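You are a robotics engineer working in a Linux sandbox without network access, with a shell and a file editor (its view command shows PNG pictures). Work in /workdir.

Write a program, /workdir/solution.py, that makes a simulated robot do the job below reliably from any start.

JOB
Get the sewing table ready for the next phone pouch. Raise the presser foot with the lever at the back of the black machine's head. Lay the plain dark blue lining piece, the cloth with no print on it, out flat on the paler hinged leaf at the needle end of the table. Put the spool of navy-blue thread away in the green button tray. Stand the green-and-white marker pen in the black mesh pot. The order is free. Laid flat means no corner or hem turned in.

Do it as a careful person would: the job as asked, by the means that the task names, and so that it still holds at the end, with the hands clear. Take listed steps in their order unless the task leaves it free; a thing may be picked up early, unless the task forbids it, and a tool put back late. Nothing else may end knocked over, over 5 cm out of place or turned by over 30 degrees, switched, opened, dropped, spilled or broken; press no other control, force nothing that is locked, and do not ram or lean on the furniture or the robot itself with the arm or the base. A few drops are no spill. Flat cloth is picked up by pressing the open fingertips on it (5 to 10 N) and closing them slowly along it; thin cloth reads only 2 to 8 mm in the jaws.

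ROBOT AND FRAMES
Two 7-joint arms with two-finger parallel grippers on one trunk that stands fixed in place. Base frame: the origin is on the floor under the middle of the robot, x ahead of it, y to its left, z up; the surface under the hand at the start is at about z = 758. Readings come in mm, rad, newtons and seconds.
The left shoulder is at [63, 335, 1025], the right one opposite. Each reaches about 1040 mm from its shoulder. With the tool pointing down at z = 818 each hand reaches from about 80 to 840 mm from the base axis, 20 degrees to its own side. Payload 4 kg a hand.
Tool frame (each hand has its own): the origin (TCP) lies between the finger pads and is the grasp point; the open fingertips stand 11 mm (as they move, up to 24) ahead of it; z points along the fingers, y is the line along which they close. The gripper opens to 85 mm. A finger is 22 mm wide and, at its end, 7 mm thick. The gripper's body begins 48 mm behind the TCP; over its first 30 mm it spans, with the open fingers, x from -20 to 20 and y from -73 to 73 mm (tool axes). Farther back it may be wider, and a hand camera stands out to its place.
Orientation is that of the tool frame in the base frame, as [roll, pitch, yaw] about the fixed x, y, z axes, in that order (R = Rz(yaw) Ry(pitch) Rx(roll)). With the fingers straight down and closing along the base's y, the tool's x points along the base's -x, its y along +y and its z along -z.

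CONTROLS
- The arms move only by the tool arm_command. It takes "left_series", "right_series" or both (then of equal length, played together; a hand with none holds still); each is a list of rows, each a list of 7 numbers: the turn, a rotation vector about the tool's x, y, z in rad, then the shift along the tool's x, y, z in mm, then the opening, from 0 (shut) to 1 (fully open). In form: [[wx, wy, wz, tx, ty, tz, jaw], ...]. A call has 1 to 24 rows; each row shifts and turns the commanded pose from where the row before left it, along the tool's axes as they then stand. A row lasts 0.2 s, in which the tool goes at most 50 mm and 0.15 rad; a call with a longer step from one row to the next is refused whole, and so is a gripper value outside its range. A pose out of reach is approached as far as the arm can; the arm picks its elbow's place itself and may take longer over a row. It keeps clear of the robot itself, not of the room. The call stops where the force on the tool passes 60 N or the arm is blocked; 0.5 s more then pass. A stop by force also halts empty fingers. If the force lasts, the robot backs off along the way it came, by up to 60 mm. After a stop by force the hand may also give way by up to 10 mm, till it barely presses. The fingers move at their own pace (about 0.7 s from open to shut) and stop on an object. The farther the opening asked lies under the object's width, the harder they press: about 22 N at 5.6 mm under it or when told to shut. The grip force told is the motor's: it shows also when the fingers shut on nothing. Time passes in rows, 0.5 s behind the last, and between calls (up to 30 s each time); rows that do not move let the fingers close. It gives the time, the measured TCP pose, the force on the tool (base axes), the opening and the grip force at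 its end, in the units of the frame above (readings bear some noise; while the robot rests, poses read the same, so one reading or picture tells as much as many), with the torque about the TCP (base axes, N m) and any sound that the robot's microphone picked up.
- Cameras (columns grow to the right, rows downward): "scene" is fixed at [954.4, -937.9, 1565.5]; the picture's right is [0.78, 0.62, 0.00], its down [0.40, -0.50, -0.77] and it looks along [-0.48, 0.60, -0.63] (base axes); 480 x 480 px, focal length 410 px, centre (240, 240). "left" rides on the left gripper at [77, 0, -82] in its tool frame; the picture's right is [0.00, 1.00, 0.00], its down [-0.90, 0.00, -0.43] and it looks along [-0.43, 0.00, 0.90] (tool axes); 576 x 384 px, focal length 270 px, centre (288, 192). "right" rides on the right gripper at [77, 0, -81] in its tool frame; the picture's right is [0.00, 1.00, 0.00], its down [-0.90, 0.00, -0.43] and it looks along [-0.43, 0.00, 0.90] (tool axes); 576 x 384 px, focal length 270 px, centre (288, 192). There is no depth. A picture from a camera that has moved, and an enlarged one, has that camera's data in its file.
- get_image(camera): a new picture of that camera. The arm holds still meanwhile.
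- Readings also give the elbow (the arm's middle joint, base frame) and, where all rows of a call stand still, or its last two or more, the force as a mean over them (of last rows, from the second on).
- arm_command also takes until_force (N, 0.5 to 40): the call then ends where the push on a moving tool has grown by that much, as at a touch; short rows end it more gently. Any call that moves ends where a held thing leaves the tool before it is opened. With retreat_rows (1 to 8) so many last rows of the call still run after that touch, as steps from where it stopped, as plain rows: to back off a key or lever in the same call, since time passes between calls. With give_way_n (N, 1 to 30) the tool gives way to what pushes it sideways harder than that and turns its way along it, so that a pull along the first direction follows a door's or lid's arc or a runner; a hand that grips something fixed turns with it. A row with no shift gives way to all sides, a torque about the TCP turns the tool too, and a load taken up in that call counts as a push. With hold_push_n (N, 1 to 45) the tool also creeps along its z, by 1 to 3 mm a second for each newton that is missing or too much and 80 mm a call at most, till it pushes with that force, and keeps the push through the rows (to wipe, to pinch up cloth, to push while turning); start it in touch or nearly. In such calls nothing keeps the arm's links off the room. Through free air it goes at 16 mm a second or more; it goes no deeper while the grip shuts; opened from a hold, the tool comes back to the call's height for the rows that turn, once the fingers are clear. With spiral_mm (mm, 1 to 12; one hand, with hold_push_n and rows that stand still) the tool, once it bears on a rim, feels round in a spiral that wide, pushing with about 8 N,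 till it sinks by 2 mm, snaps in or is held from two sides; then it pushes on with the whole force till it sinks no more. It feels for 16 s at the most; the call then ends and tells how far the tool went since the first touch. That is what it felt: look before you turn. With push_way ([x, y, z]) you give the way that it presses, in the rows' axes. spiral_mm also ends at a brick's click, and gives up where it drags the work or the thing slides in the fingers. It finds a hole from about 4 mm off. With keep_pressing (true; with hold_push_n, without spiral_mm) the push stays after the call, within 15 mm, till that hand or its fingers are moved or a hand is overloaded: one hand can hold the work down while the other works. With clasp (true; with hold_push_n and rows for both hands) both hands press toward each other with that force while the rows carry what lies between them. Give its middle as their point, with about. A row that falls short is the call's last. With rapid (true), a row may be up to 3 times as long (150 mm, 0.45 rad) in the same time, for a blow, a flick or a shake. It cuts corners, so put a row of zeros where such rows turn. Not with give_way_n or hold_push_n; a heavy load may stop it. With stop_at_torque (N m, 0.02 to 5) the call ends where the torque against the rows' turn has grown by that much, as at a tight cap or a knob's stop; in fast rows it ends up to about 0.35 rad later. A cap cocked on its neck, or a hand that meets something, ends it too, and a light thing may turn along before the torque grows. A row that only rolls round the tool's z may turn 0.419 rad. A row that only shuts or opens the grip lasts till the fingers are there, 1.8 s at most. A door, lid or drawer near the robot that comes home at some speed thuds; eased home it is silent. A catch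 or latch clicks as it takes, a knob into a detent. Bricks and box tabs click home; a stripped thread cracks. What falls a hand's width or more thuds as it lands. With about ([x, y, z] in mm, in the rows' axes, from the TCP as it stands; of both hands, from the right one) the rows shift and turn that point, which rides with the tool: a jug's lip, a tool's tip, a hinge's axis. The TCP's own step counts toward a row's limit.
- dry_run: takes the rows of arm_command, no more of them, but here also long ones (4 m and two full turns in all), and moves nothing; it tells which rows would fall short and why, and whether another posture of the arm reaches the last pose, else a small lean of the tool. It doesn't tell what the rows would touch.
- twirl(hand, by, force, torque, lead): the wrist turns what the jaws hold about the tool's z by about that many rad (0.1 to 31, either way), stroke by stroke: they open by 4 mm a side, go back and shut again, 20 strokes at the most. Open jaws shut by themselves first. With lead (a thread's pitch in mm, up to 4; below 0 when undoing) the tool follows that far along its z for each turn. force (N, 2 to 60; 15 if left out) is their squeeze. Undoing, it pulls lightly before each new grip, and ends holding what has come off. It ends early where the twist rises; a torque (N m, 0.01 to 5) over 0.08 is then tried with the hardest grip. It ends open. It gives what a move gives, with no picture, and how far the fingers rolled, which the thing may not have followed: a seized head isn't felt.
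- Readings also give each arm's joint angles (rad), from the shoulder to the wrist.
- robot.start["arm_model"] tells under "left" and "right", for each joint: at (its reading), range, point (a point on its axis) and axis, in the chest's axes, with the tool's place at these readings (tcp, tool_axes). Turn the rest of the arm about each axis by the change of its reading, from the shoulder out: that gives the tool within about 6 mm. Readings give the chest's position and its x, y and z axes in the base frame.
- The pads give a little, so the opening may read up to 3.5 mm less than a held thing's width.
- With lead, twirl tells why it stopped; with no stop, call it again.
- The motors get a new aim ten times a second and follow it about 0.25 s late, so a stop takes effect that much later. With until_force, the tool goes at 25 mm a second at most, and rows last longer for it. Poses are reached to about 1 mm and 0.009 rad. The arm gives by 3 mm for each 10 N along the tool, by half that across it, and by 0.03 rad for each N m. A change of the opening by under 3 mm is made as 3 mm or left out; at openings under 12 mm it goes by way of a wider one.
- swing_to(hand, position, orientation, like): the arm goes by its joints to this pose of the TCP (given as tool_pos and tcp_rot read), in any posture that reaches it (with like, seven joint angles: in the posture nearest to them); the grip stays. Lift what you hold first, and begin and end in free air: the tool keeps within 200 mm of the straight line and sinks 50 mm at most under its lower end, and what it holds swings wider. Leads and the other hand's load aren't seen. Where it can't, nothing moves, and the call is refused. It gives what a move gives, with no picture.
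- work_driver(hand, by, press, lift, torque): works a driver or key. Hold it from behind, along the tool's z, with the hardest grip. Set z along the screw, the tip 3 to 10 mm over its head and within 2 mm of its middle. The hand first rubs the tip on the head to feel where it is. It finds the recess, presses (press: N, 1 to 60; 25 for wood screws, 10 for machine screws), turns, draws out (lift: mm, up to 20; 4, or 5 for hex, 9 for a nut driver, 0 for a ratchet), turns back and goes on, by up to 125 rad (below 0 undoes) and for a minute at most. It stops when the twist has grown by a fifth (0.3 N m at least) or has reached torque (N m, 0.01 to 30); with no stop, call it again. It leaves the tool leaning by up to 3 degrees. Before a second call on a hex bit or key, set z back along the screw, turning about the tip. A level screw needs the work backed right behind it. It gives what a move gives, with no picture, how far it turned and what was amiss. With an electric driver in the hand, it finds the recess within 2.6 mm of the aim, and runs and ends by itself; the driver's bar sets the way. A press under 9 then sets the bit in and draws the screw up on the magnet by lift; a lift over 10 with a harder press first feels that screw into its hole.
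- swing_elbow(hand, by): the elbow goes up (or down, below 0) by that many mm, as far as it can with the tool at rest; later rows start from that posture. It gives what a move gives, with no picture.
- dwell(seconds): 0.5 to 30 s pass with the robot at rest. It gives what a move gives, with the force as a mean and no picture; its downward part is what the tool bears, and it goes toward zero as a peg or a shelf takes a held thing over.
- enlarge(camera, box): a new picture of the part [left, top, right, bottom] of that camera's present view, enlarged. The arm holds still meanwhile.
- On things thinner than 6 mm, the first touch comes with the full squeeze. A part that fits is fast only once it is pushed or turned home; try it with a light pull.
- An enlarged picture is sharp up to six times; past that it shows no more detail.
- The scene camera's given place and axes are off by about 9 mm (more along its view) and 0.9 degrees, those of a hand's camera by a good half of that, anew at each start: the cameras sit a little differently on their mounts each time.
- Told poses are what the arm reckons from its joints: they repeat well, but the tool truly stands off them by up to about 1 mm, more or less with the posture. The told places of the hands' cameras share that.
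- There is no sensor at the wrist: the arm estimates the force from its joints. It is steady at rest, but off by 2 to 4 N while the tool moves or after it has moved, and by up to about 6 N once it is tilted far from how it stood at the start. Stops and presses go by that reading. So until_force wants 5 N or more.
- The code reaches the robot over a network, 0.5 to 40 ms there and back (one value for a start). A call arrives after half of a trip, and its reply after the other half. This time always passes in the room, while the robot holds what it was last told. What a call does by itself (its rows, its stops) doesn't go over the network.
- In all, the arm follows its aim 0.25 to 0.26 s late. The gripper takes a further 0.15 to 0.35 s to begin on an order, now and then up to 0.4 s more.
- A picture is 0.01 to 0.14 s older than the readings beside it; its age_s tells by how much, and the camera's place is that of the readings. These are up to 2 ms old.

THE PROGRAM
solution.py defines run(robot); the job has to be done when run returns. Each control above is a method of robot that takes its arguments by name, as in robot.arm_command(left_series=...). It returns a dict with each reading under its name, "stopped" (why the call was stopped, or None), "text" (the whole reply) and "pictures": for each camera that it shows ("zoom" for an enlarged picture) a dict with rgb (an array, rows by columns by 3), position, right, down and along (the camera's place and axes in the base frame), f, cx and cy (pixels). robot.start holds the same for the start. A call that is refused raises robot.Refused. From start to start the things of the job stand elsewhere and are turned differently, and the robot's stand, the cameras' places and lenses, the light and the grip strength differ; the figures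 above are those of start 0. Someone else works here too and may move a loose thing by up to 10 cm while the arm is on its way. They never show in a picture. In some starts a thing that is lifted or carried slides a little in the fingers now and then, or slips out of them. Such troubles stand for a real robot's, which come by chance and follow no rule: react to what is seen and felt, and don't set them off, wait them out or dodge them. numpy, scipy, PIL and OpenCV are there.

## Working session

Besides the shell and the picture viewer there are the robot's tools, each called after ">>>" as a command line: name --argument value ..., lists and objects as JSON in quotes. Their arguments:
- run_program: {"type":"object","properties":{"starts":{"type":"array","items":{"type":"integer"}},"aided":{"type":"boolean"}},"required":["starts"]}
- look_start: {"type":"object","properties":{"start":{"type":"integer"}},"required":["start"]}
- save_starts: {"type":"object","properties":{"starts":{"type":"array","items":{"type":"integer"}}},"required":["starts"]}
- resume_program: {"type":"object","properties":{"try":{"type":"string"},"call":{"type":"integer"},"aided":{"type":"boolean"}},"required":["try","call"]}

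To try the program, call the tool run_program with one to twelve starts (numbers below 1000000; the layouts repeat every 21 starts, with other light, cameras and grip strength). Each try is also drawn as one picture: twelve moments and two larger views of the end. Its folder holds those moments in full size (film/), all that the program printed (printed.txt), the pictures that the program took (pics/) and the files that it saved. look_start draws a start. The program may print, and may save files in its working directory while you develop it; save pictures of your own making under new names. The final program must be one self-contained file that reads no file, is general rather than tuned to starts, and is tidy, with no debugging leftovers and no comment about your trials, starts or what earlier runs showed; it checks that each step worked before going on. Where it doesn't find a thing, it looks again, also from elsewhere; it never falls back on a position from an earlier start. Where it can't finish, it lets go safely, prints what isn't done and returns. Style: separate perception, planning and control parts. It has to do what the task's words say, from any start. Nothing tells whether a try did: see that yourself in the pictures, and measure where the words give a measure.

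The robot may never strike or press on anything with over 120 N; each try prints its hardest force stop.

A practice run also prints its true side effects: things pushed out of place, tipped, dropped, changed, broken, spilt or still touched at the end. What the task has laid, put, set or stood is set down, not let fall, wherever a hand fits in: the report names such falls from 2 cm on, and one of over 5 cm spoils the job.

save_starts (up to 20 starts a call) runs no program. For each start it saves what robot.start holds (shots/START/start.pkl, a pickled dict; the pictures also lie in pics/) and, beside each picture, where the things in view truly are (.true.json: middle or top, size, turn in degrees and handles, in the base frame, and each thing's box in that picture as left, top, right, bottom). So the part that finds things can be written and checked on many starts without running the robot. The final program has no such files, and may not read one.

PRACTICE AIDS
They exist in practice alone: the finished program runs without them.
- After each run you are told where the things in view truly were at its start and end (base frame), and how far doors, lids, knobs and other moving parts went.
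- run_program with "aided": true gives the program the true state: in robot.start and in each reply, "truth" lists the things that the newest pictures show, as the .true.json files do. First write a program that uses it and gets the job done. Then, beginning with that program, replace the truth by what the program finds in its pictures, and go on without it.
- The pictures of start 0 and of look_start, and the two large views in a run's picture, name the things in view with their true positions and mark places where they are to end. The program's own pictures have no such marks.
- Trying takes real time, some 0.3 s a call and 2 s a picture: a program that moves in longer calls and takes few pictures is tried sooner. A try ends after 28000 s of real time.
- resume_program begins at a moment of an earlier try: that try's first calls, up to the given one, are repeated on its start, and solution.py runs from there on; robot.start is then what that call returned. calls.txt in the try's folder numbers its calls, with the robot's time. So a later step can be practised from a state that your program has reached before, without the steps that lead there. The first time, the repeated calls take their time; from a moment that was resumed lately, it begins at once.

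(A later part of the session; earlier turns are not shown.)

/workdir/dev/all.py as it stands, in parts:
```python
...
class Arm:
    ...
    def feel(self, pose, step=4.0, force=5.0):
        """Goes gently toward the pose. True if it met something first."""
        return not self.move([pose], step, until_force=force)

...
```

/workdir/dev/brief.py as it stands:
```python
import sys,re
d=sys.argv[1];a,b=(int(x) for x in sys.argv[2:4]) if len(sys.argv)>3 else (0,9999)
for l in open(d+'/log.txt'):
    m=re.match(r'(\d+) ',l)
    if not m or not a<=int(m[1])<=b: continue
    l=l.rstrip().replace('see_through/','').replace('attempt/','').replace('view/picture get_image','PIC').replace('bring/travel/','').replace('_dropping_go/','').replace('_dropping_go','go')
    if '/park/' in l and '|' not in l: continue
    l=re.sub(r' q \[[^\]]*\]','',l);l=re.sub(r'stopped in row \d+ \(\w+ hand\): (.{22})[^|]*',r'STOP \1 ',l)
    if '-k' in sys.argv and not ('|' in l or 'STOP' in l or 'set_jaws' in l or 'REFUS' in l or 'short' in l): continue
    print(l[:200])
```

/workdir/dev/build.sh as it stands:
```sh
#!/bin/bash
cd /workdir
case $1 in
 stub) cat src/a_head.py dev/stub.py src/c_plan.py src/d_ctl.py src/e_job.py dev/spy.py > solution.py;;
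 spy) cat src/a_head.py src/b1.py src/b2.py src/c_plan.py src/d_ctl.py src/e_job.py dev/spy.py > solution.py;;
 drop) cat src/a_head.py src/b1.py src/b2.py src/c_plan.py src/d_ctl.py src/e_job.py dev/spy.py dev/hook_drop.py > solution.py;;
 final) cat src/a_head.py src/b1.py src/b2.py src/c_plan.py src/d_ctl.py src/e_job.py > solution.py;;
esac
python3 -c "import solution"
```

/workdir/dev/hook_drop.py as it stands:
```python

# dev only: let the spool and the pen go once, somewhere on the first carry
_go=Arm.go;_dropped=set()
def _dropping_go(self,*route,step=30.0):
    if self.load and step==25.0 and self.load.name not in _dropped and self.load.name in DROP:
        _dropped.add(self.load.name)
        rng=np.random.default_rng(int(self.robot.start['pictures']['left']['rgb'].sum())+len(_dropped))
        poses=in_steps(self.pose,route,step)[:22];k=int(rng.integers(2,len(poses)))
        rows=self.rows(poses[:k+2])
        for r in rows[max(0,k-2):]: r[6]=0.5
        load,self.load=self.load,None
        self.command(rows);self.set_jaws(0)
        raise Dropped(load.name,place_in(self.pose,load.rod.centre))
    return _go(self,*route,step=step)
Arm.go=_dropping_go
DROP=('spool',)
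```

```bash
cd /workdir && python3 dev/brief.py runs/015_start28 55 160 | cut -c1-190; cat /tmp/f1.txt | cut -c1-300
```

```text
55 spool_is_away/find/views_of/station/swing l t132 [488, 156, 1090] F [4, -2, 1] w 41.1
56 spool_is_away/find/views_of/PIC
57 stand_pen/close_in/set_jaws r t133 [380, -620, 1150] F [2, 0, 1] w 45.3
59 stand_pen/close_in/bring/swing r t142 [479, -416, 1090] F [0, 0, -1] w 45.3
61 stand_pen/close_in/go r t144 [479, -415, 866] F [-1, 0, 1] w 45.3
62 stand_pen/close_in/PIC
63 stand_pen/close_in/go r t145 [478, -417, 867] F [0, 0, 1] w 45.3
64 stand_pen/pick/go r t146 [478, -418, 811] F [-1, 0, -1] w 45.3
65 stand_pen/pick/feel r t149 [478, -417, 783] F [-1, 0, 1] w 45.3 STOP the force on the tool  
66 stand_pen/pick/go r t150 [479, -417, 788] F [0, 0, 0] w 45.3
67 stand_pen/pick/set_jaws r t153 [479, -417, 788] F [0, 0, 0] w 16.8
68 stand_pen/pick/go r t155 [478, -417, 848] F [-1, -1, 0] w 2.1 STOP the held thing left th 
69 clear/let_go/set_jaws r t158 [478, -417, 848] F [-1, -1, 0] w 39.9
73 stand_pen/close_in/known/find/views_of/station/swing r t167 [409, -364, 1089] F [0, 0, 1] w 39.9
74 stand_pen/close_in/known/find/views_of/PIC
75 stand_pen/close_in/set_jaws r t168 [409, -364, 1090] F [0, 0, 1] w 44.7
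76 stand_pen/close_in/bring/swing r t172 [477, -417, 1090] F [1, 0, 1] w 44.7
78 stand_pen/close_in/go r t174 [477, -417, 866] F [-1, 0, 1] w 44.7
79 stand_pen/close_in/PIC
80 stand_pen/close_in/go r t175 [477, -419, 867] F [-1, 0, 1] w 44.7
81 stand_pen/pick/go r t176 [477, -418, 811] F [-1, 0, 0] w 44.7
82 stand_pen/pick/feel r t179 [477, -418, 783] F [0, -1, 2] w 44.7 STOP the force on the tool  
83 stand_pen/pick/go r t180 [477, -417, 788] F [1, 0, 1] w 44.7
84 stand_pen/pick/set_jaws r t183 [477, -418, 789] F [1, 0, 1] w 16.8
85 stand_pen/pick/go r t185 [477, -417, 849] F [0, 1, 1] w 16.8   |pen ((481, -371, 827), 0, 87.0)
86 stand_pen/PIC
88 stand_pen/set_down/go r t188 [550, -388, 931] F [0, 1, 0] w 1.5 STOP the held thing left th |pen ((570, -368, 768), 54, 130.0)
89 clear/let_go/set_jaws r t191 [550, -388, 930] F [-1, 0, 1] w 39.9
93 stand_pen/close_in/known/find/views_of/station/swing r t198 [345, -349, 1090] F [0, -1, -1] w 39.9
94 stand_pen/close_in/known/find/views_of/PIC
95 stand_pen/close_in/set_jaws r t199 [345, -349, 1090] F [0, -1, -1] w 44.7
96 stand_pen/close_in/bring/swing r t203 [617, -410, 1100] F [0, 1, 0] w 44.7
98 stand_pen/close_in/go r t206 [600, -404, 866] F [0, 1, 1] w 44.7
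99 stand_pen/close_in/PIC
100 stand_pen/close_in/go r t206 [603, -404, 866] F [0, 0, 2] w 44.7
101 stand_pen/pick/go r t208 [604, -403, 810] F [0, 0, 3] w 44.7   |pen ((544, -416, 766), 36, 142.0)
102 stand_pen/pick/feel r t211 [604, -404, 783] F [0, 0, 3] w 45.3 STOP the force on the tool  
103 stand_pen/pick/go r t212 [603, -404, 788] F [1, 0, 1] w 44.7
104 stand_pen/pick/set_jaws r t214 [603, -404, 788] F [1, 0, 1] w 0.0
105 stand_pen/pick/let_go/set_jaws r t217 [603, -404, 788] F [1, 0, 1] w 44.7
106 stand_pen/pick/go r t219 [602, -403, 858] F [0, 1, 3] w 44.7
110 stand_pen/close_in/known/find/views_of/station/swing r t226 [378, -356, 1090] F [0, -1, 0] w 44.7
111 stand_pen/close_in/known/find/views_of/PIC
112 stand_pen/close_in/bring/swing r t231 [598, -451, 1096] F [0, -1, 1] w 44.7
114 stand_pen/close_in/go r t233 [579, -445, 867] F [1, 0, 2] w 44.7
115 stand_pen/close_in/PIC
116 stand_pen/close_in/go r t234 [583, -444, 865] F [0, 0, 2] w 44.7
117 stand_pen/pick/go r t235 [583, -443, 811] F [-1, -1, 2] w 44.7
118 stand_pen/pick/feel r t238 [582, -444, 783] F [0, 3, 2] w 44.7 STOP the force on the tool  
119 stand_pen/pick/go r t239 [582, -445, 788] F [0, 0, 1] w 44.7
120 stand_pen/pick/set_jaws r t241 [582, -445, 788] F [0, 1, 1] w 16.8
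121 stand_pen/pick/go r t243 [582, -445, 850] F [1, -2, 0] w 16.8   |pen ((544, -416, 827), 36, 143.0)
122 stand_pen/PIC
124 stand_pen/set_down/go r t246 [601, -394, 941] F [0, 0, 0] w 0.0 STOP the held thing left th |pen ((732, -360, 769), 126, -159.0)
125 clear/let_go/set_jaws r t248 [601, -394, 941] F [0, -1, 0] w 39.6
129 stand_pen/close_in/known/find/views_of/station/swing r t254 [389, -365, 1090] F [2, 0, -1] w 39.6
130 stand_pen/close_in/known/find/views_of/PIC
131 stand_pen/close_in/set_jaws r t255 [389, -366, 1090] F [1, 0, -1] w 44.7
132 stand_pen/close_in/bring/swing r t263 [686, -372, 1090] F [2, 1, 1] w 44.7
134 stand_pen/close_in/go r t265 [686, -372, 866] F [-1, -1, 0] w 44.7
135 stand_pen/close_in/PIC
136 stand_pen/close_in/go r t266 [690, -371, 865] F [-2, 1, -1] w 44.7
137 stand_pen/pick/go r t268 [689, -372, 812] F [-1, -1, -1] w 44.7
138 stand_pen/pick/feel r t271 [690, -372, 783] F [-1, -1, 0] w 44.7 STOP the force on the tool  
139 stand_pen/pick/go r t271 [689, -372, 789] F [0, 0, 0] w 44.7
140 stand_pen/pick/set_jaws r t274 [689, -372, 789] F [-1, -1, 1] w 17.7
141 stand_pen/pick/go r t277 [690, -372, 849] F [0, 1, 0] w 17.7   |pen ((733, -359, 828), 124, -160.0)
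142 stand_pen/PIC
144 stand_pen/set_down/go r t282 [630, -348, 974] F [0, 1, -1] w 17.7   |pen ((633, -306, 949), 85, -78.0)
145 stand_pen/set_down/go r t286 [612, -361, 1002] F [0, 0, -1] w 17.7   |pen ((626, -349, 955), 89, -94.0)
146 stand_pen/set_down/PIC
148 stand_pen/set_down/go r t288 [658, -229, 1001] F [-2, -1, -1] w 17.7   |pen ((672, -218, 953), 90, -123.0)
149 stand_pen/set_down/feel r t293 [659, -229, 914] F [-1, 0, -1] w 17.7   |pen ((673, -217, 866), 90, -120.0)
150 stand_pen/set_down/feel r t296 [658, -229, 878] F [-2, 1, 0] w 17.7 STOP the force on the tool  |pen ((672, -217, 830), 90, -38.0)
151 stand_pen/set_down/PIC
152 stand_pen/let_go/set_jaws r t298 [658, -229, 878] F [-2, 1, -1] w 34.8   |pen ((670, -217, 830), 90, -171.0)
153 stand_pen/go r t300 [607, -275, 918] F [0, -1, 0] w 34.8   |pen ((672, -217, 830), 89, -38.0)
155 pen_stands/find/views_of/station/rise/travel/go r t302 [606, -275, 1090] F [0, -2, 0] w 34.8
156 pen_stands/find/views_of/station/swing r t308 [353, -279, 1090] F [-2, 0, 0] w 34.8
157 pen_stands/find/views_of/PIC
158 pen_stands/views_of/station/swing r t313 [641, -414, 1089] F [0, 0, 1] w 34.8
159 pen_stands/views_of/PIC
160 lay_lining/close_in/set_jaws r t314 [641, -414, 1089] F [0, 0, 1] w 69.9
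(19, 103, True, 196, 2, [('spool', [117.0, 136.0, 22.0], 0), ('spool', [99.0, 349.0, 14.0], 52), ('spool', [289.0, 244.0, 14.0], 149), ('pen', [30.0, -404.0, 9.0], -131)], {'Setback: the spool could not be pinned down.': 1})
(1, 106, False, 271, 1, [('spool', [-38.0, -110.0, 14.0], -123), ('pen', [378.0, -253.0, 9.0], 42), ('pen', [323.0, -337.0, 9.0], 94), ('pen', [219.0, -206.0, 9.0], -92)], {'Giving up: the spool is not to be found.': 2, 'Not done: put the spool in the tray.': 1})
(4, 109, False, 305, 172, [('spool', [196.0, 97.0, 14.0], 57), ('spool', [159.0, -100.0, 14.0], -95), ('spool', [-34.0, -53.0, 14.0], -113), ('pen', [12.0, -306.0, 9.0], -98)], {'Setback: the spool could not be pinned down.': 9, 'Not done: put the spool in the tray.': 1})
(9, 114, False, 187, 0, [('spool', [-2.0, -97.0, 14.0], 12)], {'Giving up: the spool is not to be found.': 2, 'Not done: put the spool in the tray.': 1})
(11, 116, False, 140, 18, [('spool', [-61.0, 193.0, 14.0], 90), ('pen', [-62.0, -423.0, 9.0], 88), ('pen', [-43.0, -354.0, 9.0], 119), ('pen', [21.0, -390.0, 9.0], -166)], {'Giving up: no grip on the spool is in reach.': 2, 'Not done: put the spool in the tray.': 1})
```

```bash
cd /workdir && dev/build.sh drop; sleep 240; tail -n +6 /tmp/f1.txt | cut -c1-300
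```

```text
(17, 122, False, 314, 462, [('spool', [-33.0, -28.0, 14.0], 121), ('pen', [133.0, -281.0, 9.0], -46)], {'Setback: the spool could not be pinned down.': 11, 'Not done: put the spool in the tray.': 1})
(20, 125, False, 139, 10, [('spool', [358.0, 150.0, 14.0], 173), ('spool', [82.0, 221.0, 14.0], -151), ('pen', [129.0, -287.0, 9.0], 47)], {'Giving up: no grip on the spool is in reach.': 2, 'Not done: put the spool in the tray.': 1})
(12, 138, False, 168, 14, [('spool', [3.0, -56.0, 14.0], -68), ('pen', [199.0, -282.0, 9.0], 134), ('pen', [393.0, -349.0, 9.0], 8), ('pen', [398.0, -266.0, 9.0], -39)], {'Giving up: no grip on the spool is in reach.': 2, 'Giving up: no grip on the pen is in reach.': 2, 'Not done: put the spool in t
(1, 148, False, 118, 1, [('spool', [267.0, -101.0, 14.0], 117), ('pen', [533.0, -361.0, 9.0], -14)], {'Giving up: no grip on the pen is in reach.': 2, 'Not done: stand the pen in the pot.': 1})
(2, 149, False, 105, 19, [('spool', [-20.0, -69.0, 14.0], -143)], {'Giving up: no grip on the spool is in reach.': 2, 'Not done: put the spool in the tray.': 1})
(5, 152, False, 143, 3, [('spool', [258.0, 147.0, 14.0], -8), ('spool', [259.0, 24.0, 14.0], 65), ('spool', [221.0, -316.0, 14.0], 64), ('spool', [405.0, -258.0, 22.0], 0)], {'Giving up: no grip on the spool is in reach.': 2, 'Not done: put the spool in the tray.': 1})
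(8, 155, False, 137, 10, [('spool', [10.0, -33.0, 14.0], -169), ('pen', [54.0, -325.0, 9.0], -5), ('pen', [76.0, -396.0, 9.0], -30), ('pen', [109.0, -248.0, 9.0], 90)], {'Giving up: no grip on the spool is in reach.': 2, 'Not done: put the spool in the tray.': 1})
(10, 157, False, 151, 15, [('spool', [-82.0, 139.0, 14.0], -50), ('spool', [92.0, -84.0, 22.0], 0), ('spool', [-13.0, -56.0, 14.0], -33), ('pen', [5.0, -370.0, 9.0], -67)], {'Giving up: no grip on the spool is in reach.': 2, 'Not done: put the spool in the tray.': 1})
(18, 165, False, 95, 12, [('spool', [69.0, 285.0, 14.0], -117)], {'Giving up: no grip on the spool is in reach.': 2, 'Not done: put the spool in the tray.': 1})
(19, 166, False, 153, 12, [('spool', [27.0, 174.0, 14.0], -19), ('pen', [-12.0, -300.0, 9.0], -118), ('pen', [117.0, -328.0, 9.0], -57), ('pen', [131.0, -375.0, 9.0], 98)], {'Giving up: no grip on the spool is in reach.': 2, 'Not done: put the spool in the tray.': 1})
(20, 167, False, 122, 13, [('spool', [20.0, -49.0, 14.0], 22)], {'Giving up: no grip on the spool is in reach.': 2, 'Not done: put the spool in the tray.': 1})
(3, 171, False, 253, 177, [('spool', [41.0, -45.0, 14.0], -97), ('pen', [5.0, -349.0, 9.0], -40)], {'Setback: the spool could not be pinned down.': 11, 'Not done: put the spool in the tray.': 1})
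(11, 179, False, 172, 13, [('spool', [27.0, 11.0, 14.0], -125), ('pen', [-54.0, -234.0, 9.0], 124), ('pen', [-38.0, -237.0, 9.0], 67), ('pen', [96.0, -242.0, 9.0], 112)], {'Giving up: no grip on the spool is in reach.': 2, 'Not done: put the spool in the tray.': 1})
ok 67 of 84
```

>>> run_program --starts '[25,29,30,33]' --aided true

```text
start 25: the program ran to its end; ended at 250 s after 105 calls; force stops 0; side effects: navy spool was dropped, not set down; navy thread spool was let fall 18 cm into its place; picture: runs/016_start25/film.png
truly, at the start (base frame, mm): presser foot lever middle [449.0, -97.0, 839.0], turned to -0.0 degrees (shut 0.0, open 80.0); quilted lining piece middle [838.0, -478.0, 759.0], its own corners [[934.0, -559.0, 758.0], [942.0, -411.0, 758.0], [744.0, -400.0, 759.0], [737.0, -548.0, 759.0]], 100% lying open; table leaf top top [530.0, -500.0, 758.0], turned 90.0 degrees; navy thread spool middle [500.0, 118.0, 968.0], turned 90.0 degrees; button tray middle [927.0, 64.0, 771.0], turned -27.0 degrees; marker pen middle [480.0, -270.0, 767.0], turned 90.0 degrees; pen pot middle [821.0, -130.0, 807.0], turned 70.0 degrees; foot pressure screw middle [483.0, -96.0, 956.0], turned to 0.0 degrees (shut -180.0, open 180.0); bobbin winder lever middle [468.0, 162.0, 954.0], turned to 0.0 degrees (shut 0.0, open 50.0); winder spindle middle [512.0, 158.0, 950.0], turned to 0.0 degrees (shut 0.0, open 360.0); thread take-up lever middle [500.0, -113.0, 920.0], slid to -0.0 (shut -35.0, open 12.0); hand wheel middle [500.0, 219.0, 903.0], turned to -0.0 degrees (shut 0.0, open 360.0); needle bar middle [496.0, -99.0, 865.0], slid to 7.7 (shut -3.0, open 29.0); thread tension dial middle [481.0, -122.0, 861.0], turned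 to 0.0 degrees (shut -120.0, open 120.0); hand crank middle [500.0, 298.0, 956.0], turned to -0.0 degrees (shut 0.0, open 360.0); presser foot middle [484.0, -100.0, 816.0], slid to -0.0 (shut 0.0, open 10.0)
truly, at the end (base frame, mm): presser foot lever middle [430.0, -97.0, 882.0], turned to 80.0 degrees (shut 0.0, open 80.0); quilted lining piece middle [527.0, -511.0, 759.0], its own corners [[622.0, -592.0, 758.0], [631.0, -444.0, 758.0], [434.0, -431.0, 759.0], [425.0, -580.0, 759.0]], 100% lying open; table leaf top top [530.0, -500.0, 758.0], turned 90.0 degrees; navy thread spool middle [953.0, -166.0, 771.0], turned -4.0 degrees; button tray middle [927.0, 64.0, 771.0], turned -27.0 degrees; marker pen middle [831.0, -132.0, 830.0], turned 52.0 degrees; pen pot middle [821.0, -130.0, 807.0], turned 70.0 degrees; hand crank middle [500.0, 298.0, 956.0], turned to -0.0 degrees (shut 0.0, open 360.0); hand wheel middle [500.0, 219.0, 903.0], turned to -0.0 degrees (shut 0.0, open 360.0); bobbin winder lever middle [468.0, 162.0, 954.0], turned to 0.0 degrees (shut 0.0, open 50.0); winder spindle middle [512.0, 158.0, 950.0], turned to 0.0 degrees (shut 0.0, open 360.0); pink thread spool middle [395.0, 530.0, 779.0], turned 90.0 degrees; white thread spool middle [422.0, 594.0, 779.0], turned 90.0 degrees; cloth snippet middle [381.0, 350.0, 760.0], its own corners [[385.0, 341.0, 758.0], [383.0, 363.0, 758.0], [375.0, 364.0, 760.0], [375.0, 338.0, 762.0]], 100% lying open; empty bobbin middle [470.0, 535.0, 764.0], turned 90.0 degrees; black thread spool middle [379.0, 624.0, 779.0], turned 90.0 degrees
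truly, parts that move: presser foot lever turns from 0 (shut) to 80 (open) degrees: -0 at the start, -0 to 80 on the way, 80 at the end; foot pressure screw turns from -180 (shut) to 180 (open) degrees: 0 at the start, 0 to 0 on the way, 0 at the end; bobbin winder lever turns from 0 (shut) to 50 (open) degrees: 0 at the start, 0 to 0 on the way, 0 at the end; winder spindle turns from 0 (shut) to 360 (open) degrees: 0 at the start, 0 to 0 on the way, 0 at the end; thread take-up lever slides from -35 (shut) to 12 (open) mm: -0 at the start, -0 to -0 on the way, -0 at the end; hand wheel turns from 0 (shut) to 360 (open) degrees: -0 at the start, -0 to -0 on the way, -0 at the end; needle bar slides from -3 (shut) to 29 (open) mm: 7.7 at the start, 7.7 to 7.7 on the way, 7.7 at the end; thread tension dial turns from -120 (shut) to 120 (open) degrees: 0 at the start, 0 to 0 on the way, 0 at the end
Setback: the spool slipped out of the fingers.
Giving up: no grip on the spool is in reach.
Setback: the pen slipped out of the fingers.
Giving up: no grip on the spool is in reach.
Not done: put the spool in the tray.

start 29: the program ran to its end; ended at 388 s after 190 calls; force stops 0; side effects: none; picture: runs/016_start29/film.png
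truly, at the start (base frame, mm): presser foot lever middle [449.0, -197.0, 839.0], turned to -0.0 degrees (shut 0.0, open 80.0); quilted lining piece middle [838.0, -578.0, 759.0], its own corners [[934.0, -659.0, 758.0], [942.0, -511.0, 758.0], [744.0, -500.0, 759.0], [737.0, -648.0, 759.0]], 100% lying open; table leaf top top [530.0, -600.0, 758.0], turned 90.0 degrees; navy thread spool middle [500.0, 18.0, 968.0], turned 90.0 degrees; button tray middle [792.0, 71.0, 771.0], turned 69.0 degrees; marker pen middle [480.0, -370.0, 767.0], turned 90.0 degrees; pen pot middle [811.0, -224.0, 807.0], turned -157.0 degrees; bobbin winder lever middle [469.0, 62.0, 954.0], turned to 0.0 degrees (shut 0.0, open 50.0); winder spindle middle [512.0, 58.0, 950.0], turned to 0.0 degrees (shut 0.0, open 360.0); foot pressure screw middle [483.0, -196.0, 956.0], turned to 0.0 degrees (shut -180.0, open 180.0); hand wheel middle [500.0, 119.0, 903.0], turned to -0.0 degrees (shut 0.0, open 360.0); thread take-up lever middle [500.0, -213.0, 920.0], slid to -0.0 (shut -35.0, open 12.0); hand crank middle [500.0, 198.0, 956.0], turned to -0.0 degrees (shut 0.0, open 360.0); needle bar middle [496.0, -199.0, 865.0], slid to 7.7 (shut -3.0, open 29.0); thread tension dial middle [481.0, -222.0, 861.0], turned to 0.0 degrees (shut -120.0, open 120.0); presser foot middle [484.0, -200.0, 816.0], slid to -0.0 (shut 0.0, open 10.0)
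truly, at the end (base frame, mm): presser foot lever middle [430.0, -197.0, 882.0], turned to 80.0 degrees (shut 0.0, open 80.0); quilted lining piece middle [532.0, -600.0, 759.0], its own corners [[624.0, -685.0, 758.0], [639.0, -537.0, 758.0], [442.0, -517.0, 759.0], [427.0, -665.0, 759.0]], 100% lying open; table leaf top top [530.0, -600.0, 758.0], turned 90.0 degrees; navy thread spool middle [793.0, 71.0, 787.0], turned 96.0 degrees; button tray middle [792.0, 71.0, 771.0], turned 69.0 degrees; marker pen middle [809.0, -222.0, 830.0], turned -6.0 degrees; pen pot middle [811.0, -224.0, 807.0], turned -157.0 degrees; hand crank middle [500.0, 198.0, 956.0], turned to -0.0 degrees (shut 0.0, open 360.0); pink thread spool middle [395.0, 430.0, 779.0], turned 90.0 degrees; white thread spool middle [422.0, 494.0, 779.0], turned 90.0 degrees; black thread spool middle [379.0, 524.0, 779.0], turned 90.0 degrees; yellow thread spool middle [406.0, 592.0, 779.0], turned 90.0 degrees; pencil middle [545.0, 500.0, 762.0], turned 93.0 degrees; white marking chalk middle [472.0, 599.0, 761.0], turned 115.0 degrees; hand wheel middle [500.0, 119.0, 903.0], turned to -0.0 degrees (shut 0.0, open 360.0); table leaf middle [529.0, -551.0, 749.0], turned to -0.0 degrees (shut 0.0, open 119.0)
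truly, parts that move: presser foot lever turns from 0 (shut) to 80 (open) degrees: -0 at the start, -0 to 80 on the way, 80 at the end; bobbin winder lever turns from 0 (shut) to 50 (open) degrees: 0 at the start, 0 to 0 on the way, 0 at the end; winder spindle turns from 0 (shut) to 360 (open) degrees: 0 at the start, 0 to 0 on the way, 0 at the end; foot pressure screw turns from -180 (shut) to 180 (open) degrees: 0 at the start, 0 to 0 on the way, 0 at the end; hand wheel turns from 0 (shut) to 360 (open) degrees: -0 at the start, -0 to -0 on the way, -0 at the end; thread take-up lever slides from -35 (shut) to 12 (open) mm: -0 at the start, -0 to -0 on the way, -0 at the end; hand crank turns from 0 (shut) to 360 (open) degrees: -0 at the start, -0 to -0 on the way, -0 at the end; needle bar slides from -3 (shut) to 29 (open) mm: 7.7 at the start, 7.7 to 7.7 on the way, 7.7 at the end
Setback: the spool slipped out of the fingers.
Setback: the pen slipped out of the fingers.
Setback: the pen slipped out of the fingers.
The table is ready.

start 30: the program ran to its end; ended at 414 s after 171 calls; force stops 0; side effects: none; picture: runs/016_start30/film.png
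truly, at the start (base frame, mm): presser foot lever middle [449.0, -97.0, 839.0], turned to -0.0 degrees (shut 0.0, open 80.0); quilted lining piece middle [838.0, -478.0, 759.0], its own corners [[934.0, -559.0, 758.0], [942.0, -411.0, 758.0], [744.0, -400.0, 759.0], [737.0, -548.0, 759.0]], 100% lying open; table leaf top top [530.0, -500.0, 758.0], turned 90.0 degrees; navy thread spool middle [500.0, 118.0, 968.0], turned 90.0 degrees; button tray middle [828.0, 151.0, 771.0], turned -22.0 degrees; marker pen middle [480.0, -270.0, 767.0], turned 90.0 degrees; pen pot middle [832.0, -174.0, 807.0], turned 2.0 degrees; bobbin winder lever middle [468.0, 162.0, 954.0], turned to 0.0 degrees (shut 0.0, open 50.0); winder spindle middle [512.0, 158.0, 950.0], turned to 0.0 degrees (shut 0.0, open 360.0); foot pressure screw middle [483.0, -96.0, 956.0], turned to 0.0 degrees (shut -180.0, open 180.0); thread take-up lever middle [500.0, -113.0, 920.0], slid to -0.0 (shut -35.0, open 12.0); hand wheel middle [500.0, 219.0, 903.0], turned to -0.0 degrees (shut 0.0, open 360.0); hand crank middle [500.0, 298.0, 956.0], turned to -0.0 degrees (shut 0.0, open 360.0); thread tension dial middle [481.0, -122.0, 861.0], turned to 0.0 degrees (shut -120.0, open 120.0); presser foot middle [484.0, -100.0, 816.0], slid to -0.0 (shut 0.0, open 10.0); slide plate middle [500.0, -144.0, 759.0], slid to 0.0 (shut 0.0, open 52.0)
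truly, at the end (base frame, mm): presser foot lever middle [430.0, -97.0, 882.0], turned to 80.0 degrees (shut 0.0, open 80.0); quilted lining piece middle [526.0, -510.0, 759.0], its own corners [[622.0, -590.0, 758.0], [629.0, -442.0, 758.0], [432.0, -432.0, 759.0], [424.0, -580.0, 759.0]], 100% lying open; table leaf top top [530.0, -500.0, 758.0], turned 90.0 degrees; navy thread spool middle [828.0, 150.0, 778.0], turned -14.0 degrees; button tray middle [828.0, 151.0, 771.0], turned -22.0 degrees; marker pen middle [832.0, -176.0, 829.0], turned 9.0 degrees; pen pot middle [832.0, -174.0, 807.0], turned 2.0 degrees; hand crank middle [500.0, 298.0, 956.0], turned to -0.0 degrees (shut 0.0, open 360.0); hand wheel middle [500.0, 219.0, 903.0], turned to -0.0 degrees (shut 0.0, open 360.0); bobbin winder lever middle [468.0, 162.0, 954.0], turned to 0.0 degrees (shut 0.0, open 50.0); pink thread spool middle [395.0, 530.0, 779.0], turned 90.0 degrees; white thread spool middle [422.0, 594.0, 779.0], turned 90.0 degrees; black thread spool middle [379.0, 624.0, 779.0], turned 90.0 degrees; yellow thread spool middle [406.0, 692.0, 779.0], turned 90.0 degrees; pencil middle [545.0, 600.0, 762.0], turned 93.0 degrees
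truly, parts that move: presser foot lever turns from 0 (shut) to 80 (open) degrees: -0 at the start, -0 to 80 on the way, 80 at the end; bobbin winder lever turns from 0 (shut) to 50 (open) degrees: 0 at the start, 0 to 0 on the way, 0 at the end; winder spindle turns from 0 (shut) to 360 (open) degrees: 0 at the start, 0 to 0 on the way, 0 at the end; foot pressure screw turns from -180 (shut) to 180 (open) degrees: 0 at the start, 0 to 0 on the way, 0 at the end; thread take-up lever slides from -35 (shut) to 12 (open) mm: -0 at the start, -0 to -0 on the way, -0 at the end; hand wheel turns from 0 (shut) to 360 (open) degrees: -0 at the start, -0 to -0 on the way, -0 at the end; hand crank turns from 0 (shut) to 360 (open) degrees: -0 at the start, -0 to -0 on the way, -0 at the end; thread tension dial turns from -120 (shut) to 120 (open) degrees: 0 at the start, 0 to 0 on the way, 0 at the end
Setback: the spool slipped out of the fingers.
The table is ready.

start 33: the program ran to its end; ended at 263 s after 136 calls; force stops 0; side effects: none; picture: runs/016_start33/film.png
truly, at the start (base frame, mm): presser foot lever middle [449.0, -197.0, 839.0], turned to -0.0 degrees (shut 0.0, open 80.0); quilted lining piece middle [838.0, -578.0, 759.0], its own corners [[934.0, -659.0, 758.0], [942.0, -511.0, 758.0], [744.0, -500.0, 759.0], [737.0, -648.0, 759.0]], 100% lying open; table leaf top top [530.0, -600.0, 758.0], turned 90.0 degrees; navy thread spool middle [500.0, 18.0, 968.0], turned 90.0 degrees; button tray middle [725.0, -241.0, 771.0], turned 86.0 degrees; marker pen middle [480.0, -370.0, 767.0], turned 90.0 degrees; pen pot middle [850.0, -347.0, 807.0], turned 174.0 degrees; bobbin winder lever middle [469.0, 62.0, 954.0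], turned to 0.0 degrees (shut 0.0, open 50.0); winder spindle middle [512.0, 58.0, 950.0], turned to 0.0 degrees (shut 0.0, open 360.0); foot pressure screw middle [483.0, -196.0, 956.0], turned to 0.0 degrees (shut -180.0, open 180.0); hand wheel middle [500.0, 119.0, 903.0], turned to -0.0 degrees (shut 0.0, open 360.0); hand crank middle [500.0, 198.0, 956.0], turned to -0.0 degrees (shut 0.0, open 360.0); needle bar middle [496.0, -199.0, 865.0], slid to 7.7 (shut -3.0, open 29.0); thread tension dial middle [481.0, -222.0, 861.0], turned to 0.0 degrees (shut -120.0, open 120.0); presser foot middle [484.0, -200.0, 816.0], slid to -0.0 (shut 0.0, open 10.0)
truly, at the end (base frame, mm): presser foot lever middle [430.0, -197.0, 882.0], turned to 80.0 degrees (shut 0.0, open 80.0); quilted lining piece middle [530.0, -594.0, 759.0], its own corners [[633.0, -665.0, 758.0], [627.0, -517.0, 758.0], [429.0, -525.0, 759.0], [435.0, -673.0, 759.0]], 100% lying open; table leaf top top [530.0, -600.0, 758.0], turned 90.0 degrees; navy thread spool middle [726.0, -241.0, 778.0], turned -83.0 degrees; button tray middle [725.0, -241.0, 771.0], turned 86.0 degrees; marker pen middle [850.0, -345.0, 830.0], turned 1.0 degrees; pen pot middle [850.0, -347.0, 807.0], turned 174.0 degrees; hand crank middle [500.0, 198.0, 956.0], turned to -0.0 degrees (shut 0.0, open 360.0); pink thread spool middle [395.0, 430.0, 779.0], turned 90.0 degrees; black thread spool middle [379.0, 524.0, 779.0], turned 90.0 degrees; yellow thread spool middle [406.0, 592.0, 779.0], turned 90.0 degrees; pencil middle [545.0, 500.0, 762.0], turned 93.0 degrees; white marking chalk middle [472.0, 599.0, 761.0], turned 115.0 degrees; hand wheel middle [500.0, 119.0, 903.0], turned to -0.0 degrees (shut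 0.0, open 360.0); table leaf middle [529.0, -551.0, 749.0], turned to -0.0 degrees (shut 0.0, open 119.0); lint brush middle [522.0, 600.0, 762.0], turned 92.0 degrees
truly, parts that move: presser foot lever turns from 0 (shut) to 80 (open) degrees: -0 at the start, -0 to 80 on the way, 80 at the end; bobbin winder lever turns from 0 (shut) to 50 (open) degrees: 0 at the start, 0 to 0 on the way, 0 at the end; winder spindle turns from 0 (shut) to 360 (open) degrees: 0 at the start, 0 to 0 on the way, 0 at the end; foot pressure screw turns from -180 (shut) to 180 (open) degrees: 0 at the start, 0 to 0 on the way, 0 at the end; hand wheel turns from 0 (shut) to 360 (open) degrees: -0 at the start, -0 to -0 on the way, -0 at the end; hand crank turns from 0 (shut) to 360 (open) degrees: -0 at the start, -0 to -0 on the way, -0 at the end; needle bar slides from -3 (shut) to 29 (open) mm: 7.7 at the start, 7.7 to 7.7 on the way, 7.7 at the end; thread tension dial turns from -120 (shut) to 120 (open) degrees: 0 at the start, 0 to 0 on the way, 0 at the end
Setback: the spool slipped out of the fingers.
The table is ready.
```

```bash
cd /workdir && cat dev/trouble.py; python3 dev/trouble.py runs/01[0-6]* 2>&1 | cut -c1-220 | tail -70
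```

```text
import pickle,sys,glob,numpy as np
from scipy.spatial.transform import Rotation as Rot
for d in sys.argv[1:]:
    m=pickle.load(open(d+'/meta.pkl','rb'));S=m['state'];out=[]
    for a,b in zip(S,S[1:]):
        for k in b[5]:
            if k not in a[5]: continue
            ca,cb=np.array(a[5][k]['centre']),np.array(b[5][k]['centre'])
            near=a[1]==b[1] and np.linalg.norm(ca-a[2])<(110 if 'lin' in k else 70) and (a[4]<33 or 'lin' in k) and k in('marker pen','navy thread spool','quilted lining piece')
            if near and 'lin' not in k:
                la,lb=[Rot.from_euler('xyz',s[3]).inv().apply(c-s[2]) for s,c in((a,ca),(b,cb))]
                if np.linalg.norm(la-lb)>2.5: out.append(f"#{b[0]} {k.split()[-1]} in hand {la.round()}->{lb.round()} at {np.round(b[2])} tilt {b[5][k]['tilt']} w {b[4]}")
            elif not near and np.linalg.norm(ca-cb)>4: out.append(f"#{b[0]} {k} moved {ca}->{cb} tcp {np.round(a[2])}->{np.round(b[2])}")
    print(d.split('/')[-1],*out,sep='\n   ' if out else ' ')
   #119 pen in hand [-31.  -1.  43.]->[-29.   0.  46.] at [ 671.  -98. 1000.] tilt 88 w 16.8
   #126 pen in hand [-30.   1.  44.]->[-29.  -0.  46.] at [ 806. -135.  878.] tilt 90 w 34.8
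013_start26
   #45 spool in hand [-4.  0. 13.]->[  43. -299.  332.] at [ 694.  -14. 1042.] tilt 100 w 42.5
   #46 navy thread spool moved [729. 346. 776.]->[712. 344. 771.] tcp [ 694.  -14. 1042.]->[ 694.  -14. 1042.]
   #101 navy thread spool moved [711. 344. 771.]->[711. 344. 831.] tcp [709. 335. 785.]->[709. 335. 845.]
   #103 navy thread spool moved [711. 344. 831.]->[821. -63. 835.] tcp [709. 335. 845.]->[812. -58. 848.]
   #106 navy thread spool moved [821. -63. 835.]->[851. -78. 835.] tcp [812. -58. 848.]->[842. -73. 848.]
   #107 navy thread spool moved [851. -78. 835.]->[852. -79. 778.] tcp [842. -73. 848.]->[843. -75. 791.]
   #109 navy thread spool moved [852. -79. 778.]->[850. -79. 834.] tcp [843. -75. 791.]->[841. -74. 847.]
   #111 navy thread spool moved [850. -79. 834.]->[820. -62. 836.] tcp [841. -74. 847.]->[811. -57. 849.]
   #114 navy thread spool moved [820. -62. 836.]->[853. -78. 837.] tcp [811. -57. 849.]->[843. -73. 850.]
   #115 navy thread spool moved [853. -78. 837.]->[852. -78. 778.] tcp [843. -73. 850.]->[843. -73. 791.]
   #136 pen in hand [-31.  -0.  41.]->[-36.  83. 148.] at [ 585. -228.  934.] tilt 36 w 42.9
   #166 pen in hand [-29.   0.  42.]->[-67.  33. 172.] at [ 642. -216.  953.] tilt 94 w 6.3
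   #167 marker pen moved [ 681. -216.  769.]->[ 694. -203.  766.] tcp [ 642. -216.  953.]->[ 642. -216.  953.]
   #192 marker pen moved [ 694. -203.  766.]->[ 682. -214.  766.] tcp [ 663. -168.  788.]->[ 662. -168.  788.]
   #203 pen in hand [-32.   2.  42.]->[-34.   1.  39.] at [ 780. -227.  879.] tilt 90 w 34.8
013_start27
   #45 spool in hand [-5.  1. 15.]->[ 41. -82. 206.] at [ 765. -142.  929.] tilt 90 w 42.4
   #46 navy thread spool moved [878. -26. 772.]->[876. -22. 771.] tcp [ 765. -142.  929.]->[ 765. -142.  929.]
   #88 pen in hand [-30.  -2.  41.]->[ -1.  77. 101.] at [ 576. -379.  884.] tilt 0 w 42.9
013_start28
   #43 spool in hand [-5. -1. 16.]->[-127. -192.  101.] at [752.  48. 922.] tilt 90 w 43.2
   #428 pen in hand [-30.  -1.  42.]->[ 4. -1. 83.] at [ 477. -417.  841.] tilt 0 w 6.9
   #457 pen in hand [-32.   1.  42.]->[-109.   84.  172.] at [ 596. -368.  973.] tilt 18 w 42.9
   #488 pen in hand [-36.  -2.  44.]->[-39.   1.  44.] at [ 615. -360. 1002.] tilt 90 w 18.9
013_start29
   #43 spool in hand [-4. -0. 16.]->[-78.  53.  43.] at [ 567.   39. 1044.] tilt 0 w 42.4
   #205 pen in hand [-32.  -1.  42.]->[ 41.  24. 211.] at [ 484. -428.  976.] tilt 147 w 42.8
   #206 marker pen moved [ 463. -376.  767.]->[ 453. -376.  766.] tcp [ 484. -428.  976.]->[ 484. -429.  976.]
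   #235 pen in hand [-32.   2.  43.]->[ 49. -51. 193.] at [ 454. -425.  958.] tilt 54 w 0.0
   #264 pen in hand [-31.   0.  44.]->[-16. -14. 178.] at [ 496. -476.  937.] tilt 136 w 0.0
   #265 marker pen moved [ 493. -418.  768.]->[ 503. -413.  768.] tcp [ 496. -476.  937.]->[ 496. -476.  937.]
   #300 pen in hand [-32.  -1.  42.]->[-34.   1.  40.] at [ 795. -233.  878.] tilt 90 w 34.9
014_start25
014_start28
014_start29
014_start30
014_start31
015_start28
   #68 pen in hand [-30.   1.  41.]->[ 1. -1. 93.] at [ 478. -417.  848.] tilt 0 w 2.1
   #88 pen in hand [-29.  -0.  42.]->[-40.  61. 148.] at [ 550. -388.  931.] tilt 54 w 1.5
   #101 marker pen moved [ 570. -368.  768.]->[ 544. -416.  766.] tcp [ 603. -404.  866.]->[ 604. -403.  810.]
   #124 pen in hand [-30.  -1.  43.]->[ 51.  39. 209.] at [ 601. -394.  941.] tilt 126 w 0.0
   #144 pen in hand [-29.  -3.  41.]->[-29.   1.  40.] at [ 630. -348.  974.] tilt 85 w 17.7
   #145 pen in hand [-29.   1.  40.]->[-32.  -0.  40.] at [ 612. -361. 1002.] tilt 89 w 17.7
015_start32
   #79 pen in hand [-30.  -2.  41.]->[-30.   1.  38.] at [ 777. -161.  876.] tilt 90 w 34.9
016_start25
   #45 spool in hand [-6.  1. 13.]->[-42. 173. 215.] at [844.  56. 952.] tilt 96 w 42.9
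   #46 navy thread spool moved [ 926. -143.  774.]->[ 953. -166.  771.] tcp [844.  56. 952.]->[844.  56. 952.]
   #73 pen in hand [-30.  -1.  42.]->[-119.    3.  105.] at [ 807. -135.  988.] tilt 88 w 4.1
016_start29
   #45 spool in hand [-4. -0. 16.]->[-79.  53.  42.] at [ 568.   38. 1044.] tilt 0 w 42.0
   #91 pen in hand [-31.  -2.  42.]->[-79.  51. 203.] at [ 668. -330.  962.] tilt 0 w 0.0
   #111 pen in hand [31. -2. 41.]->[30. -0. 44.] at [ 701. -234. 1011.] tilt 62 w 19.9
   #121 pen in hand [30.  0. 43.]->[149.   0. 199.] at [ 681. -138. 1009.] tilt 23 w 5.7
   #141 pen in hand [-30.  -2.  42.]->[-28.  -3.  44.] at [ 663. -198.  972.] tilt 89 w 16.8
016_start30
   #45 spool in hand [-4.  1. 16.]->[ -59. -435.  229.] at [ 595.  118. 1026.] tilt 113 w 42.9
   #46 navy thread spool moved [819. 496. 799.]->[831. 610. 771.] tcp [ 595.  118. 1026.]->[ 595.  118. 1026.]
   #91 navy thread spool moved [832. 609. 771.]->[832. 609. 831.] tcp [824. 607. 788.]->[824. 607. 848.]
   #93 navy thread spool moved [832. 609. 831.]->[793. 159. 837.] tcp [824. 607. 848.]->[785. 163. 853.]
   #96 navy thread spool moved [793. 159. 837.]->[827. 150. 836.] tcp [785. 163. 853.]->[819. 153. 852.]
   #97 navy thread spool moved [827. 150. 836.]->[829. 150. 778.] tcp [819. 153. 852.]->[821. 154. 795.]
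016_start33
   #46 quilted lining piece moved [ 838. -578.  759.]->[ 841. -583.  759.] tcp [ 497.   17. 1045.]->[ 671. -227. 1045.]
   #46 spool in hand [-6. -0. 17.]->[-137.  330.  237.] at [ 671. -227. 1045.] tilt 88 w 43.2
   #105 pen in hand [-32.  -2.  41.]->[-33.  -2.  38.] at [ 832. -347.  878.] tilt 92 w 34.7
```

```bash
cd /workdir && python3 dev/brief.py runs/016_start29 84 143 | cut -c1-190;  python3 dev/brief.py runs/016_start25 64 85 | cut -c1-190
```

```text
84 stand_pen/pick/feel r t175 [478, -418, 782] F [0, 0, 2] w 45.1 STOP the force on the tool  
85 stand_pen/pick/go r t176 [478, -418, 788] F [1, 2, 0] w 45.1
86 stand_pen/pick/set_jaws r t179 [478, -418, 788] F [0, 2, 0] w 16.8
87 stand_pen/pick/go r t181 [478, -418, 848] F [-1, -1, 0] w 16.8   |pen ((480, -370, 827), 0, 89.0)
88 stand_pen/PIC
90 stand_pen/set_down/go r t186 [635, -435, 933] F [0, 0, 0] w 16.8   |pen ((639, -427, 882), 67, 141.0)
91 stand_pen/set_down/go r t188 [668, -330, 962] F [2, -1, 1] w 0.0 STOP the held thing left th |pen ((772, -365, 767), 0, 176.0)
92 clear/let_go/set_jaws r t190 [668, -329, 963] F [0, 0, 0] w 39.9
96 stand_pen/close_in/known/find/views_of/station/swing r t201 [354, -331, 1090] F [1, -1, 1] w 39.9
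97 stand_pen/close_in/known/find/views_of/PIC
98 stand_pen/close_in/set_jaws r t202 [354, -331, 1090] F [1, -1, 1] w 44.7
99 stand_pen/close_in/bring/swing r t206 [719, -359, 1090] F [0, 0, 1] w 44.7
101 stand_pen/close_in/go r t208 [718, -359, 865] F [0, -1, 2] w 44.7
102 stand_pen/close_in/PIC
103 stand_pen/close_in/go r t209 [724, -363, 865] F [0, 1, 1] w 44.7
104 stand_pen/pick/go r t212 [725, -364, 811] F [1, 0, 1] w 44.7
105 stand_pen/pick/feel r t215 [725, -363, 782] F [1, 0, 2] w 44.7 STOP the force on the tool  
106 stand_pen/pick/go r t215 [724, -363, 788] F [1, 0, -1] w 44.7
107 stand_pen/pick/set_jaws r t218 [724, -364, 787] F [2, 0, 1] w 20.4
108 stand_pen/pick/go r t220 [725, -363, 848] F [0, 0, 0] w 20.4   |pen ((772, -365, 827), 0, 177.0)
109 stand_pen/PIC
111 stand_pen/set_down/go r t226 [701, -234, 1011] F [0, 0, 2] w 19.9   |pen ((730, -216, 970), 62, -119.0)
112 stand_pen/set_down/go r t228 [681, -141, 1012] F [1, 0, 1] w 19.9   |pen ((697, -142, 962), 84, -8.0)
113 stand_pen/set_down/PIC
115 stand_pen/set_down/go r t230 [792, -221, 1008] F [0, 0, 1] w 19.9   |pen ((808, -222, 959), 84, -3.0)
116 stand_pen/set_down/feel r t235 [792, -222, 922] F [1, 0, 1] w 19.9   |pen ((808, -223, 871), 84, -3.0)
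117 stand_pen/set_down/feel r t238 [792, -222, 880] F [1, 0, 1] w 19.9 STOP the force on the tool  |pen ((807, -222, 830), 83, -11.0)
118 stand_pen/set_down/PIC
119 stand_pen/set_down/go r t241 [791, -221, 1007] F [0, 0, 0] w 19.9   |pen ((806, -223, 957), 83, -5.0)
121 stand_pen/set_down/go r t243 [681, -138, 1009] F [0, 0, 2] w 5.7 STOP the held thing left th |pen ((742, -145, 769), 23, 7.0)
122 clear/let_go/set_jaws r t245 [681, -138, 1009] F [0, 0, 2] w 39.7   |pen ((742, -144, 767), 18, 6.0)
126 stand_pen/close_in/known/find/views_of/station/swing r t256 [386, -236, 1090] F [2, 0, 0] w 39.7
127 stand_pen/close_in/known/find/views_of/PIC
128 stand_pen/close_in/set_jaws r t257 [386, -236, 1091] F [2, 0, 0] w 44.7
129 stand_pen/close_in/bring/swing r t265 [705, -145, 1107] F [-1, 0, 1] w 44.7
131 stand_pen/close_in/go r t267 [691, -149, 867] F [1, 1, 1] w 44.7
132 stand_pen/close_in/PIC
133 stand_pen/close_in/go r t267 [693, -147, 864] F [0, 0, 0] w 44.7
134 stand_pen/pick/go r t269 [694, -146, 811] F [1, 0, 0] w 44.7
135 stand_pen/pick/feel r t272 [695, -146, 783] F [-1, 0, 2] w 44.7 STOP the force on the tool  
136 stand_pen/pick/go r t272 [695, -146, 787] F [0, 1, 0] w 44.7
137 stand_pen/pick/set_jaws r t276 [695, -146, 787] F [0, 1, 0] w 16.8
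138 stand_pen/pick/go r t278 [695, -146, 847] F [1, 1, 0] w 16.8   |pen ((742, -143, 826), 16, 4.0)
139 stand_pen/PIC
141 stand_pen/set_down/go r t284 [663, -198, 972] F [1, 1, 0] w 16.8   |pen ((686, -199, 925), 89, -57.0)
142 stand_pen/set_down/go r t285 [654, -214, 990] F [0, 1, 0] w 16.8   |pen ((674, -203, 943), 92, 42.0)
143 stand_pen/set_down/PIC
64 stand_pen/pick/go r t164 [478, -316, 788] F [0, 2, 1] w 45.2
65 stand_pen/pick/set_jaws r t172 [479, -317, 788] F [0, 2, 1] w 16.8
66 stand_pen/pick/go r t175 [479, -318, 847] F [-1, 2, 1] w 16.8   |pen ((480, -270, 827), 0, 90.0)
67 stand_pen/PIC
69 stand_pen/set_down/go r t180 [657, -173, 942] F [1, 0, 1] w 16.8   |pen ((664, -159, 893), 74, 139.0)
70 stand_pen/set_down/go r t181 [670, -99, 999] F [1, 0, 0] w 16.8   |pen ((690, -93, 952), 90, -87.0)
71 stand_pen/set_down/PIC
73 stand_pen/set_down/go r t184 [807, -135, 988] F [2, -2, 1] w 4.1 STOP the held thing left th |pen ((834, -131, 832), 88, -151.0)
74 clear/let_go/set_jaws r t186 [807, -135, 989] F [2, -2, 1] w 40.0   |pen ((831, -131, 830), 90, -49.0)
78 pen_stands/find/views_of/station/swing r t196 [508, -214, 1090] F [0, 0, 2] w 40.0
79 pen_stands/find/views_of/PIC
80 pen_stands/views_of/station/swing r t202 [677, -397, 1090] F [-1, 2, 3] w 40.0
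81 pen_stands/views_of/PIC
82 lay_lining/close_in/set_jaws r t204 [678, -397, 1090] F [-1, 2, 3] w 69.9
83 lay_lining/close_in/bring/swing r t208 [765, -486, 1090] F [2, -1, 2] w 69.9
85 lay_lining/close_in/go r t210 [766, -486, 856] F [-2, -1, 1] w 69.9
```

```bash
cd /workdir && cat dev/lib.py; for d in runs/012* runs/015* runs/016*; do echo $d $(grep -c "put_spool_away/set_down/feel.*stopped" $d/log.txt) $(grep -c "stand_pen/set_down/feel.*stopped" $d/log.txt); done; ls runs/016_start29/pics | head -80 | tr '\n' ' '
```

```text
import sys,os; sys.path.insert(0,'/workdir/dev')
from data import *
exec('\n'.join(open('/workdir/src/'+f).read() for f in('a_head.py','b1.py','b2.py','c_plan.py')))
def load(d):
    R=run(d)
    if not os.path.exists(d+'/cal.pkl'): pickle.dump(calibrate([(e['hand'],e['pic']) for e in R[:11]]),open(d+'/cal.pkl','wb'))
    m,z=pickle.load(open(d+'/cal.pkl','rb'))
    M=np.array(R[-1]['truth']['table leaf top']['top'])+[-30,550,0];mc=Pose(at_height(M,z),np.eye(3))
    for e in R:
        e['id']=d.split('start')[-1]+'/%d'%e['n'];e['cam']=Camera(e['pic'],m[e['hand']]);e['view']=lambda e=e:View(e['pic'],e['width'],m[e['hand']],z)
    return R,mc
def crop(e,c,r=45,out=128,img=None):
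    cam=e['cam'];p=cam.project(np.array(c,float));d=np.linalg.norm(c-cam.eye);s=out/(2*r*cam.focal/d)
    if not(15<p[0]<560 and 15<p[1]<370) or (c-cam.eye)@cam.axes[:,2]<20: return None
    im=cv2.warpAffine(e['pic']['rgb'] if img is None else img,np.array([[s,0,out/2-s*p[0]],[0,s,out/2-s*p[1]]]),(out,out),flags=cv2.INTER_CUBIC)
    if im.ndim==3: cv2.putText(im,e['id']+' %d'%d,(1,10),0,.35,(255,255,0),1)
    return im
runs/012_start13 1 1
runs/012_start17 1 1
runs/012_start18 1 1
runs/012_start19 1 1
runs/012_start21 1 1
runs/012_start22 1 1
runs/012_start23 1 1
runs/012_start8 1 1
runs/015_start28 1 1
runs/015_start32 1 1
runs/016_start25 0 0
runs/016_start29 1 3
runs/016_start30 1 1
runs/016_start33 2 1
000_left.json 000_left.png 000_right.json 000_right.png 000_scene.json 000_scene.png 005_right.json 005_right.png 007_right.json 007_right.png 010_right.json 010_right.png 013_right.json 013_right.png 016_right.json 016_right.png 020_left.json 020_left.png 022_left.json 022_left.png 025_left.json 025_left.png 027_left.json 027_left.png 051_left.json 051_left.png 068_left.json 068_left.png 074_left.json 074_left.png 083_left.json 083_left.png 088_left.json 088_left.png 095_left.json 095_left.png 103_right.json 103_right.png 111_right.json 111_right.png 122_right.json 122_right.png 127_right.json 127_right.png 135_right.json 135_right.png 140_right.json 140_right.png 146_right.json 146_right.png 156_right.json 156_right.png 162_right.json 162_right.png 169_right.json 169_right.png 174_right.json 174_right.png 183_right.json 183_right.png 188_right.json 188_right.png 195_right.json 195_right.png 197_right.json 197_right.png 202_right.json 202_right.png 213_right.json 213_right.png 217_left.json 217_left.png 220_right.json 220_right.png 222_right.json 222_right.png 225_right.json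 225_right.png 
```

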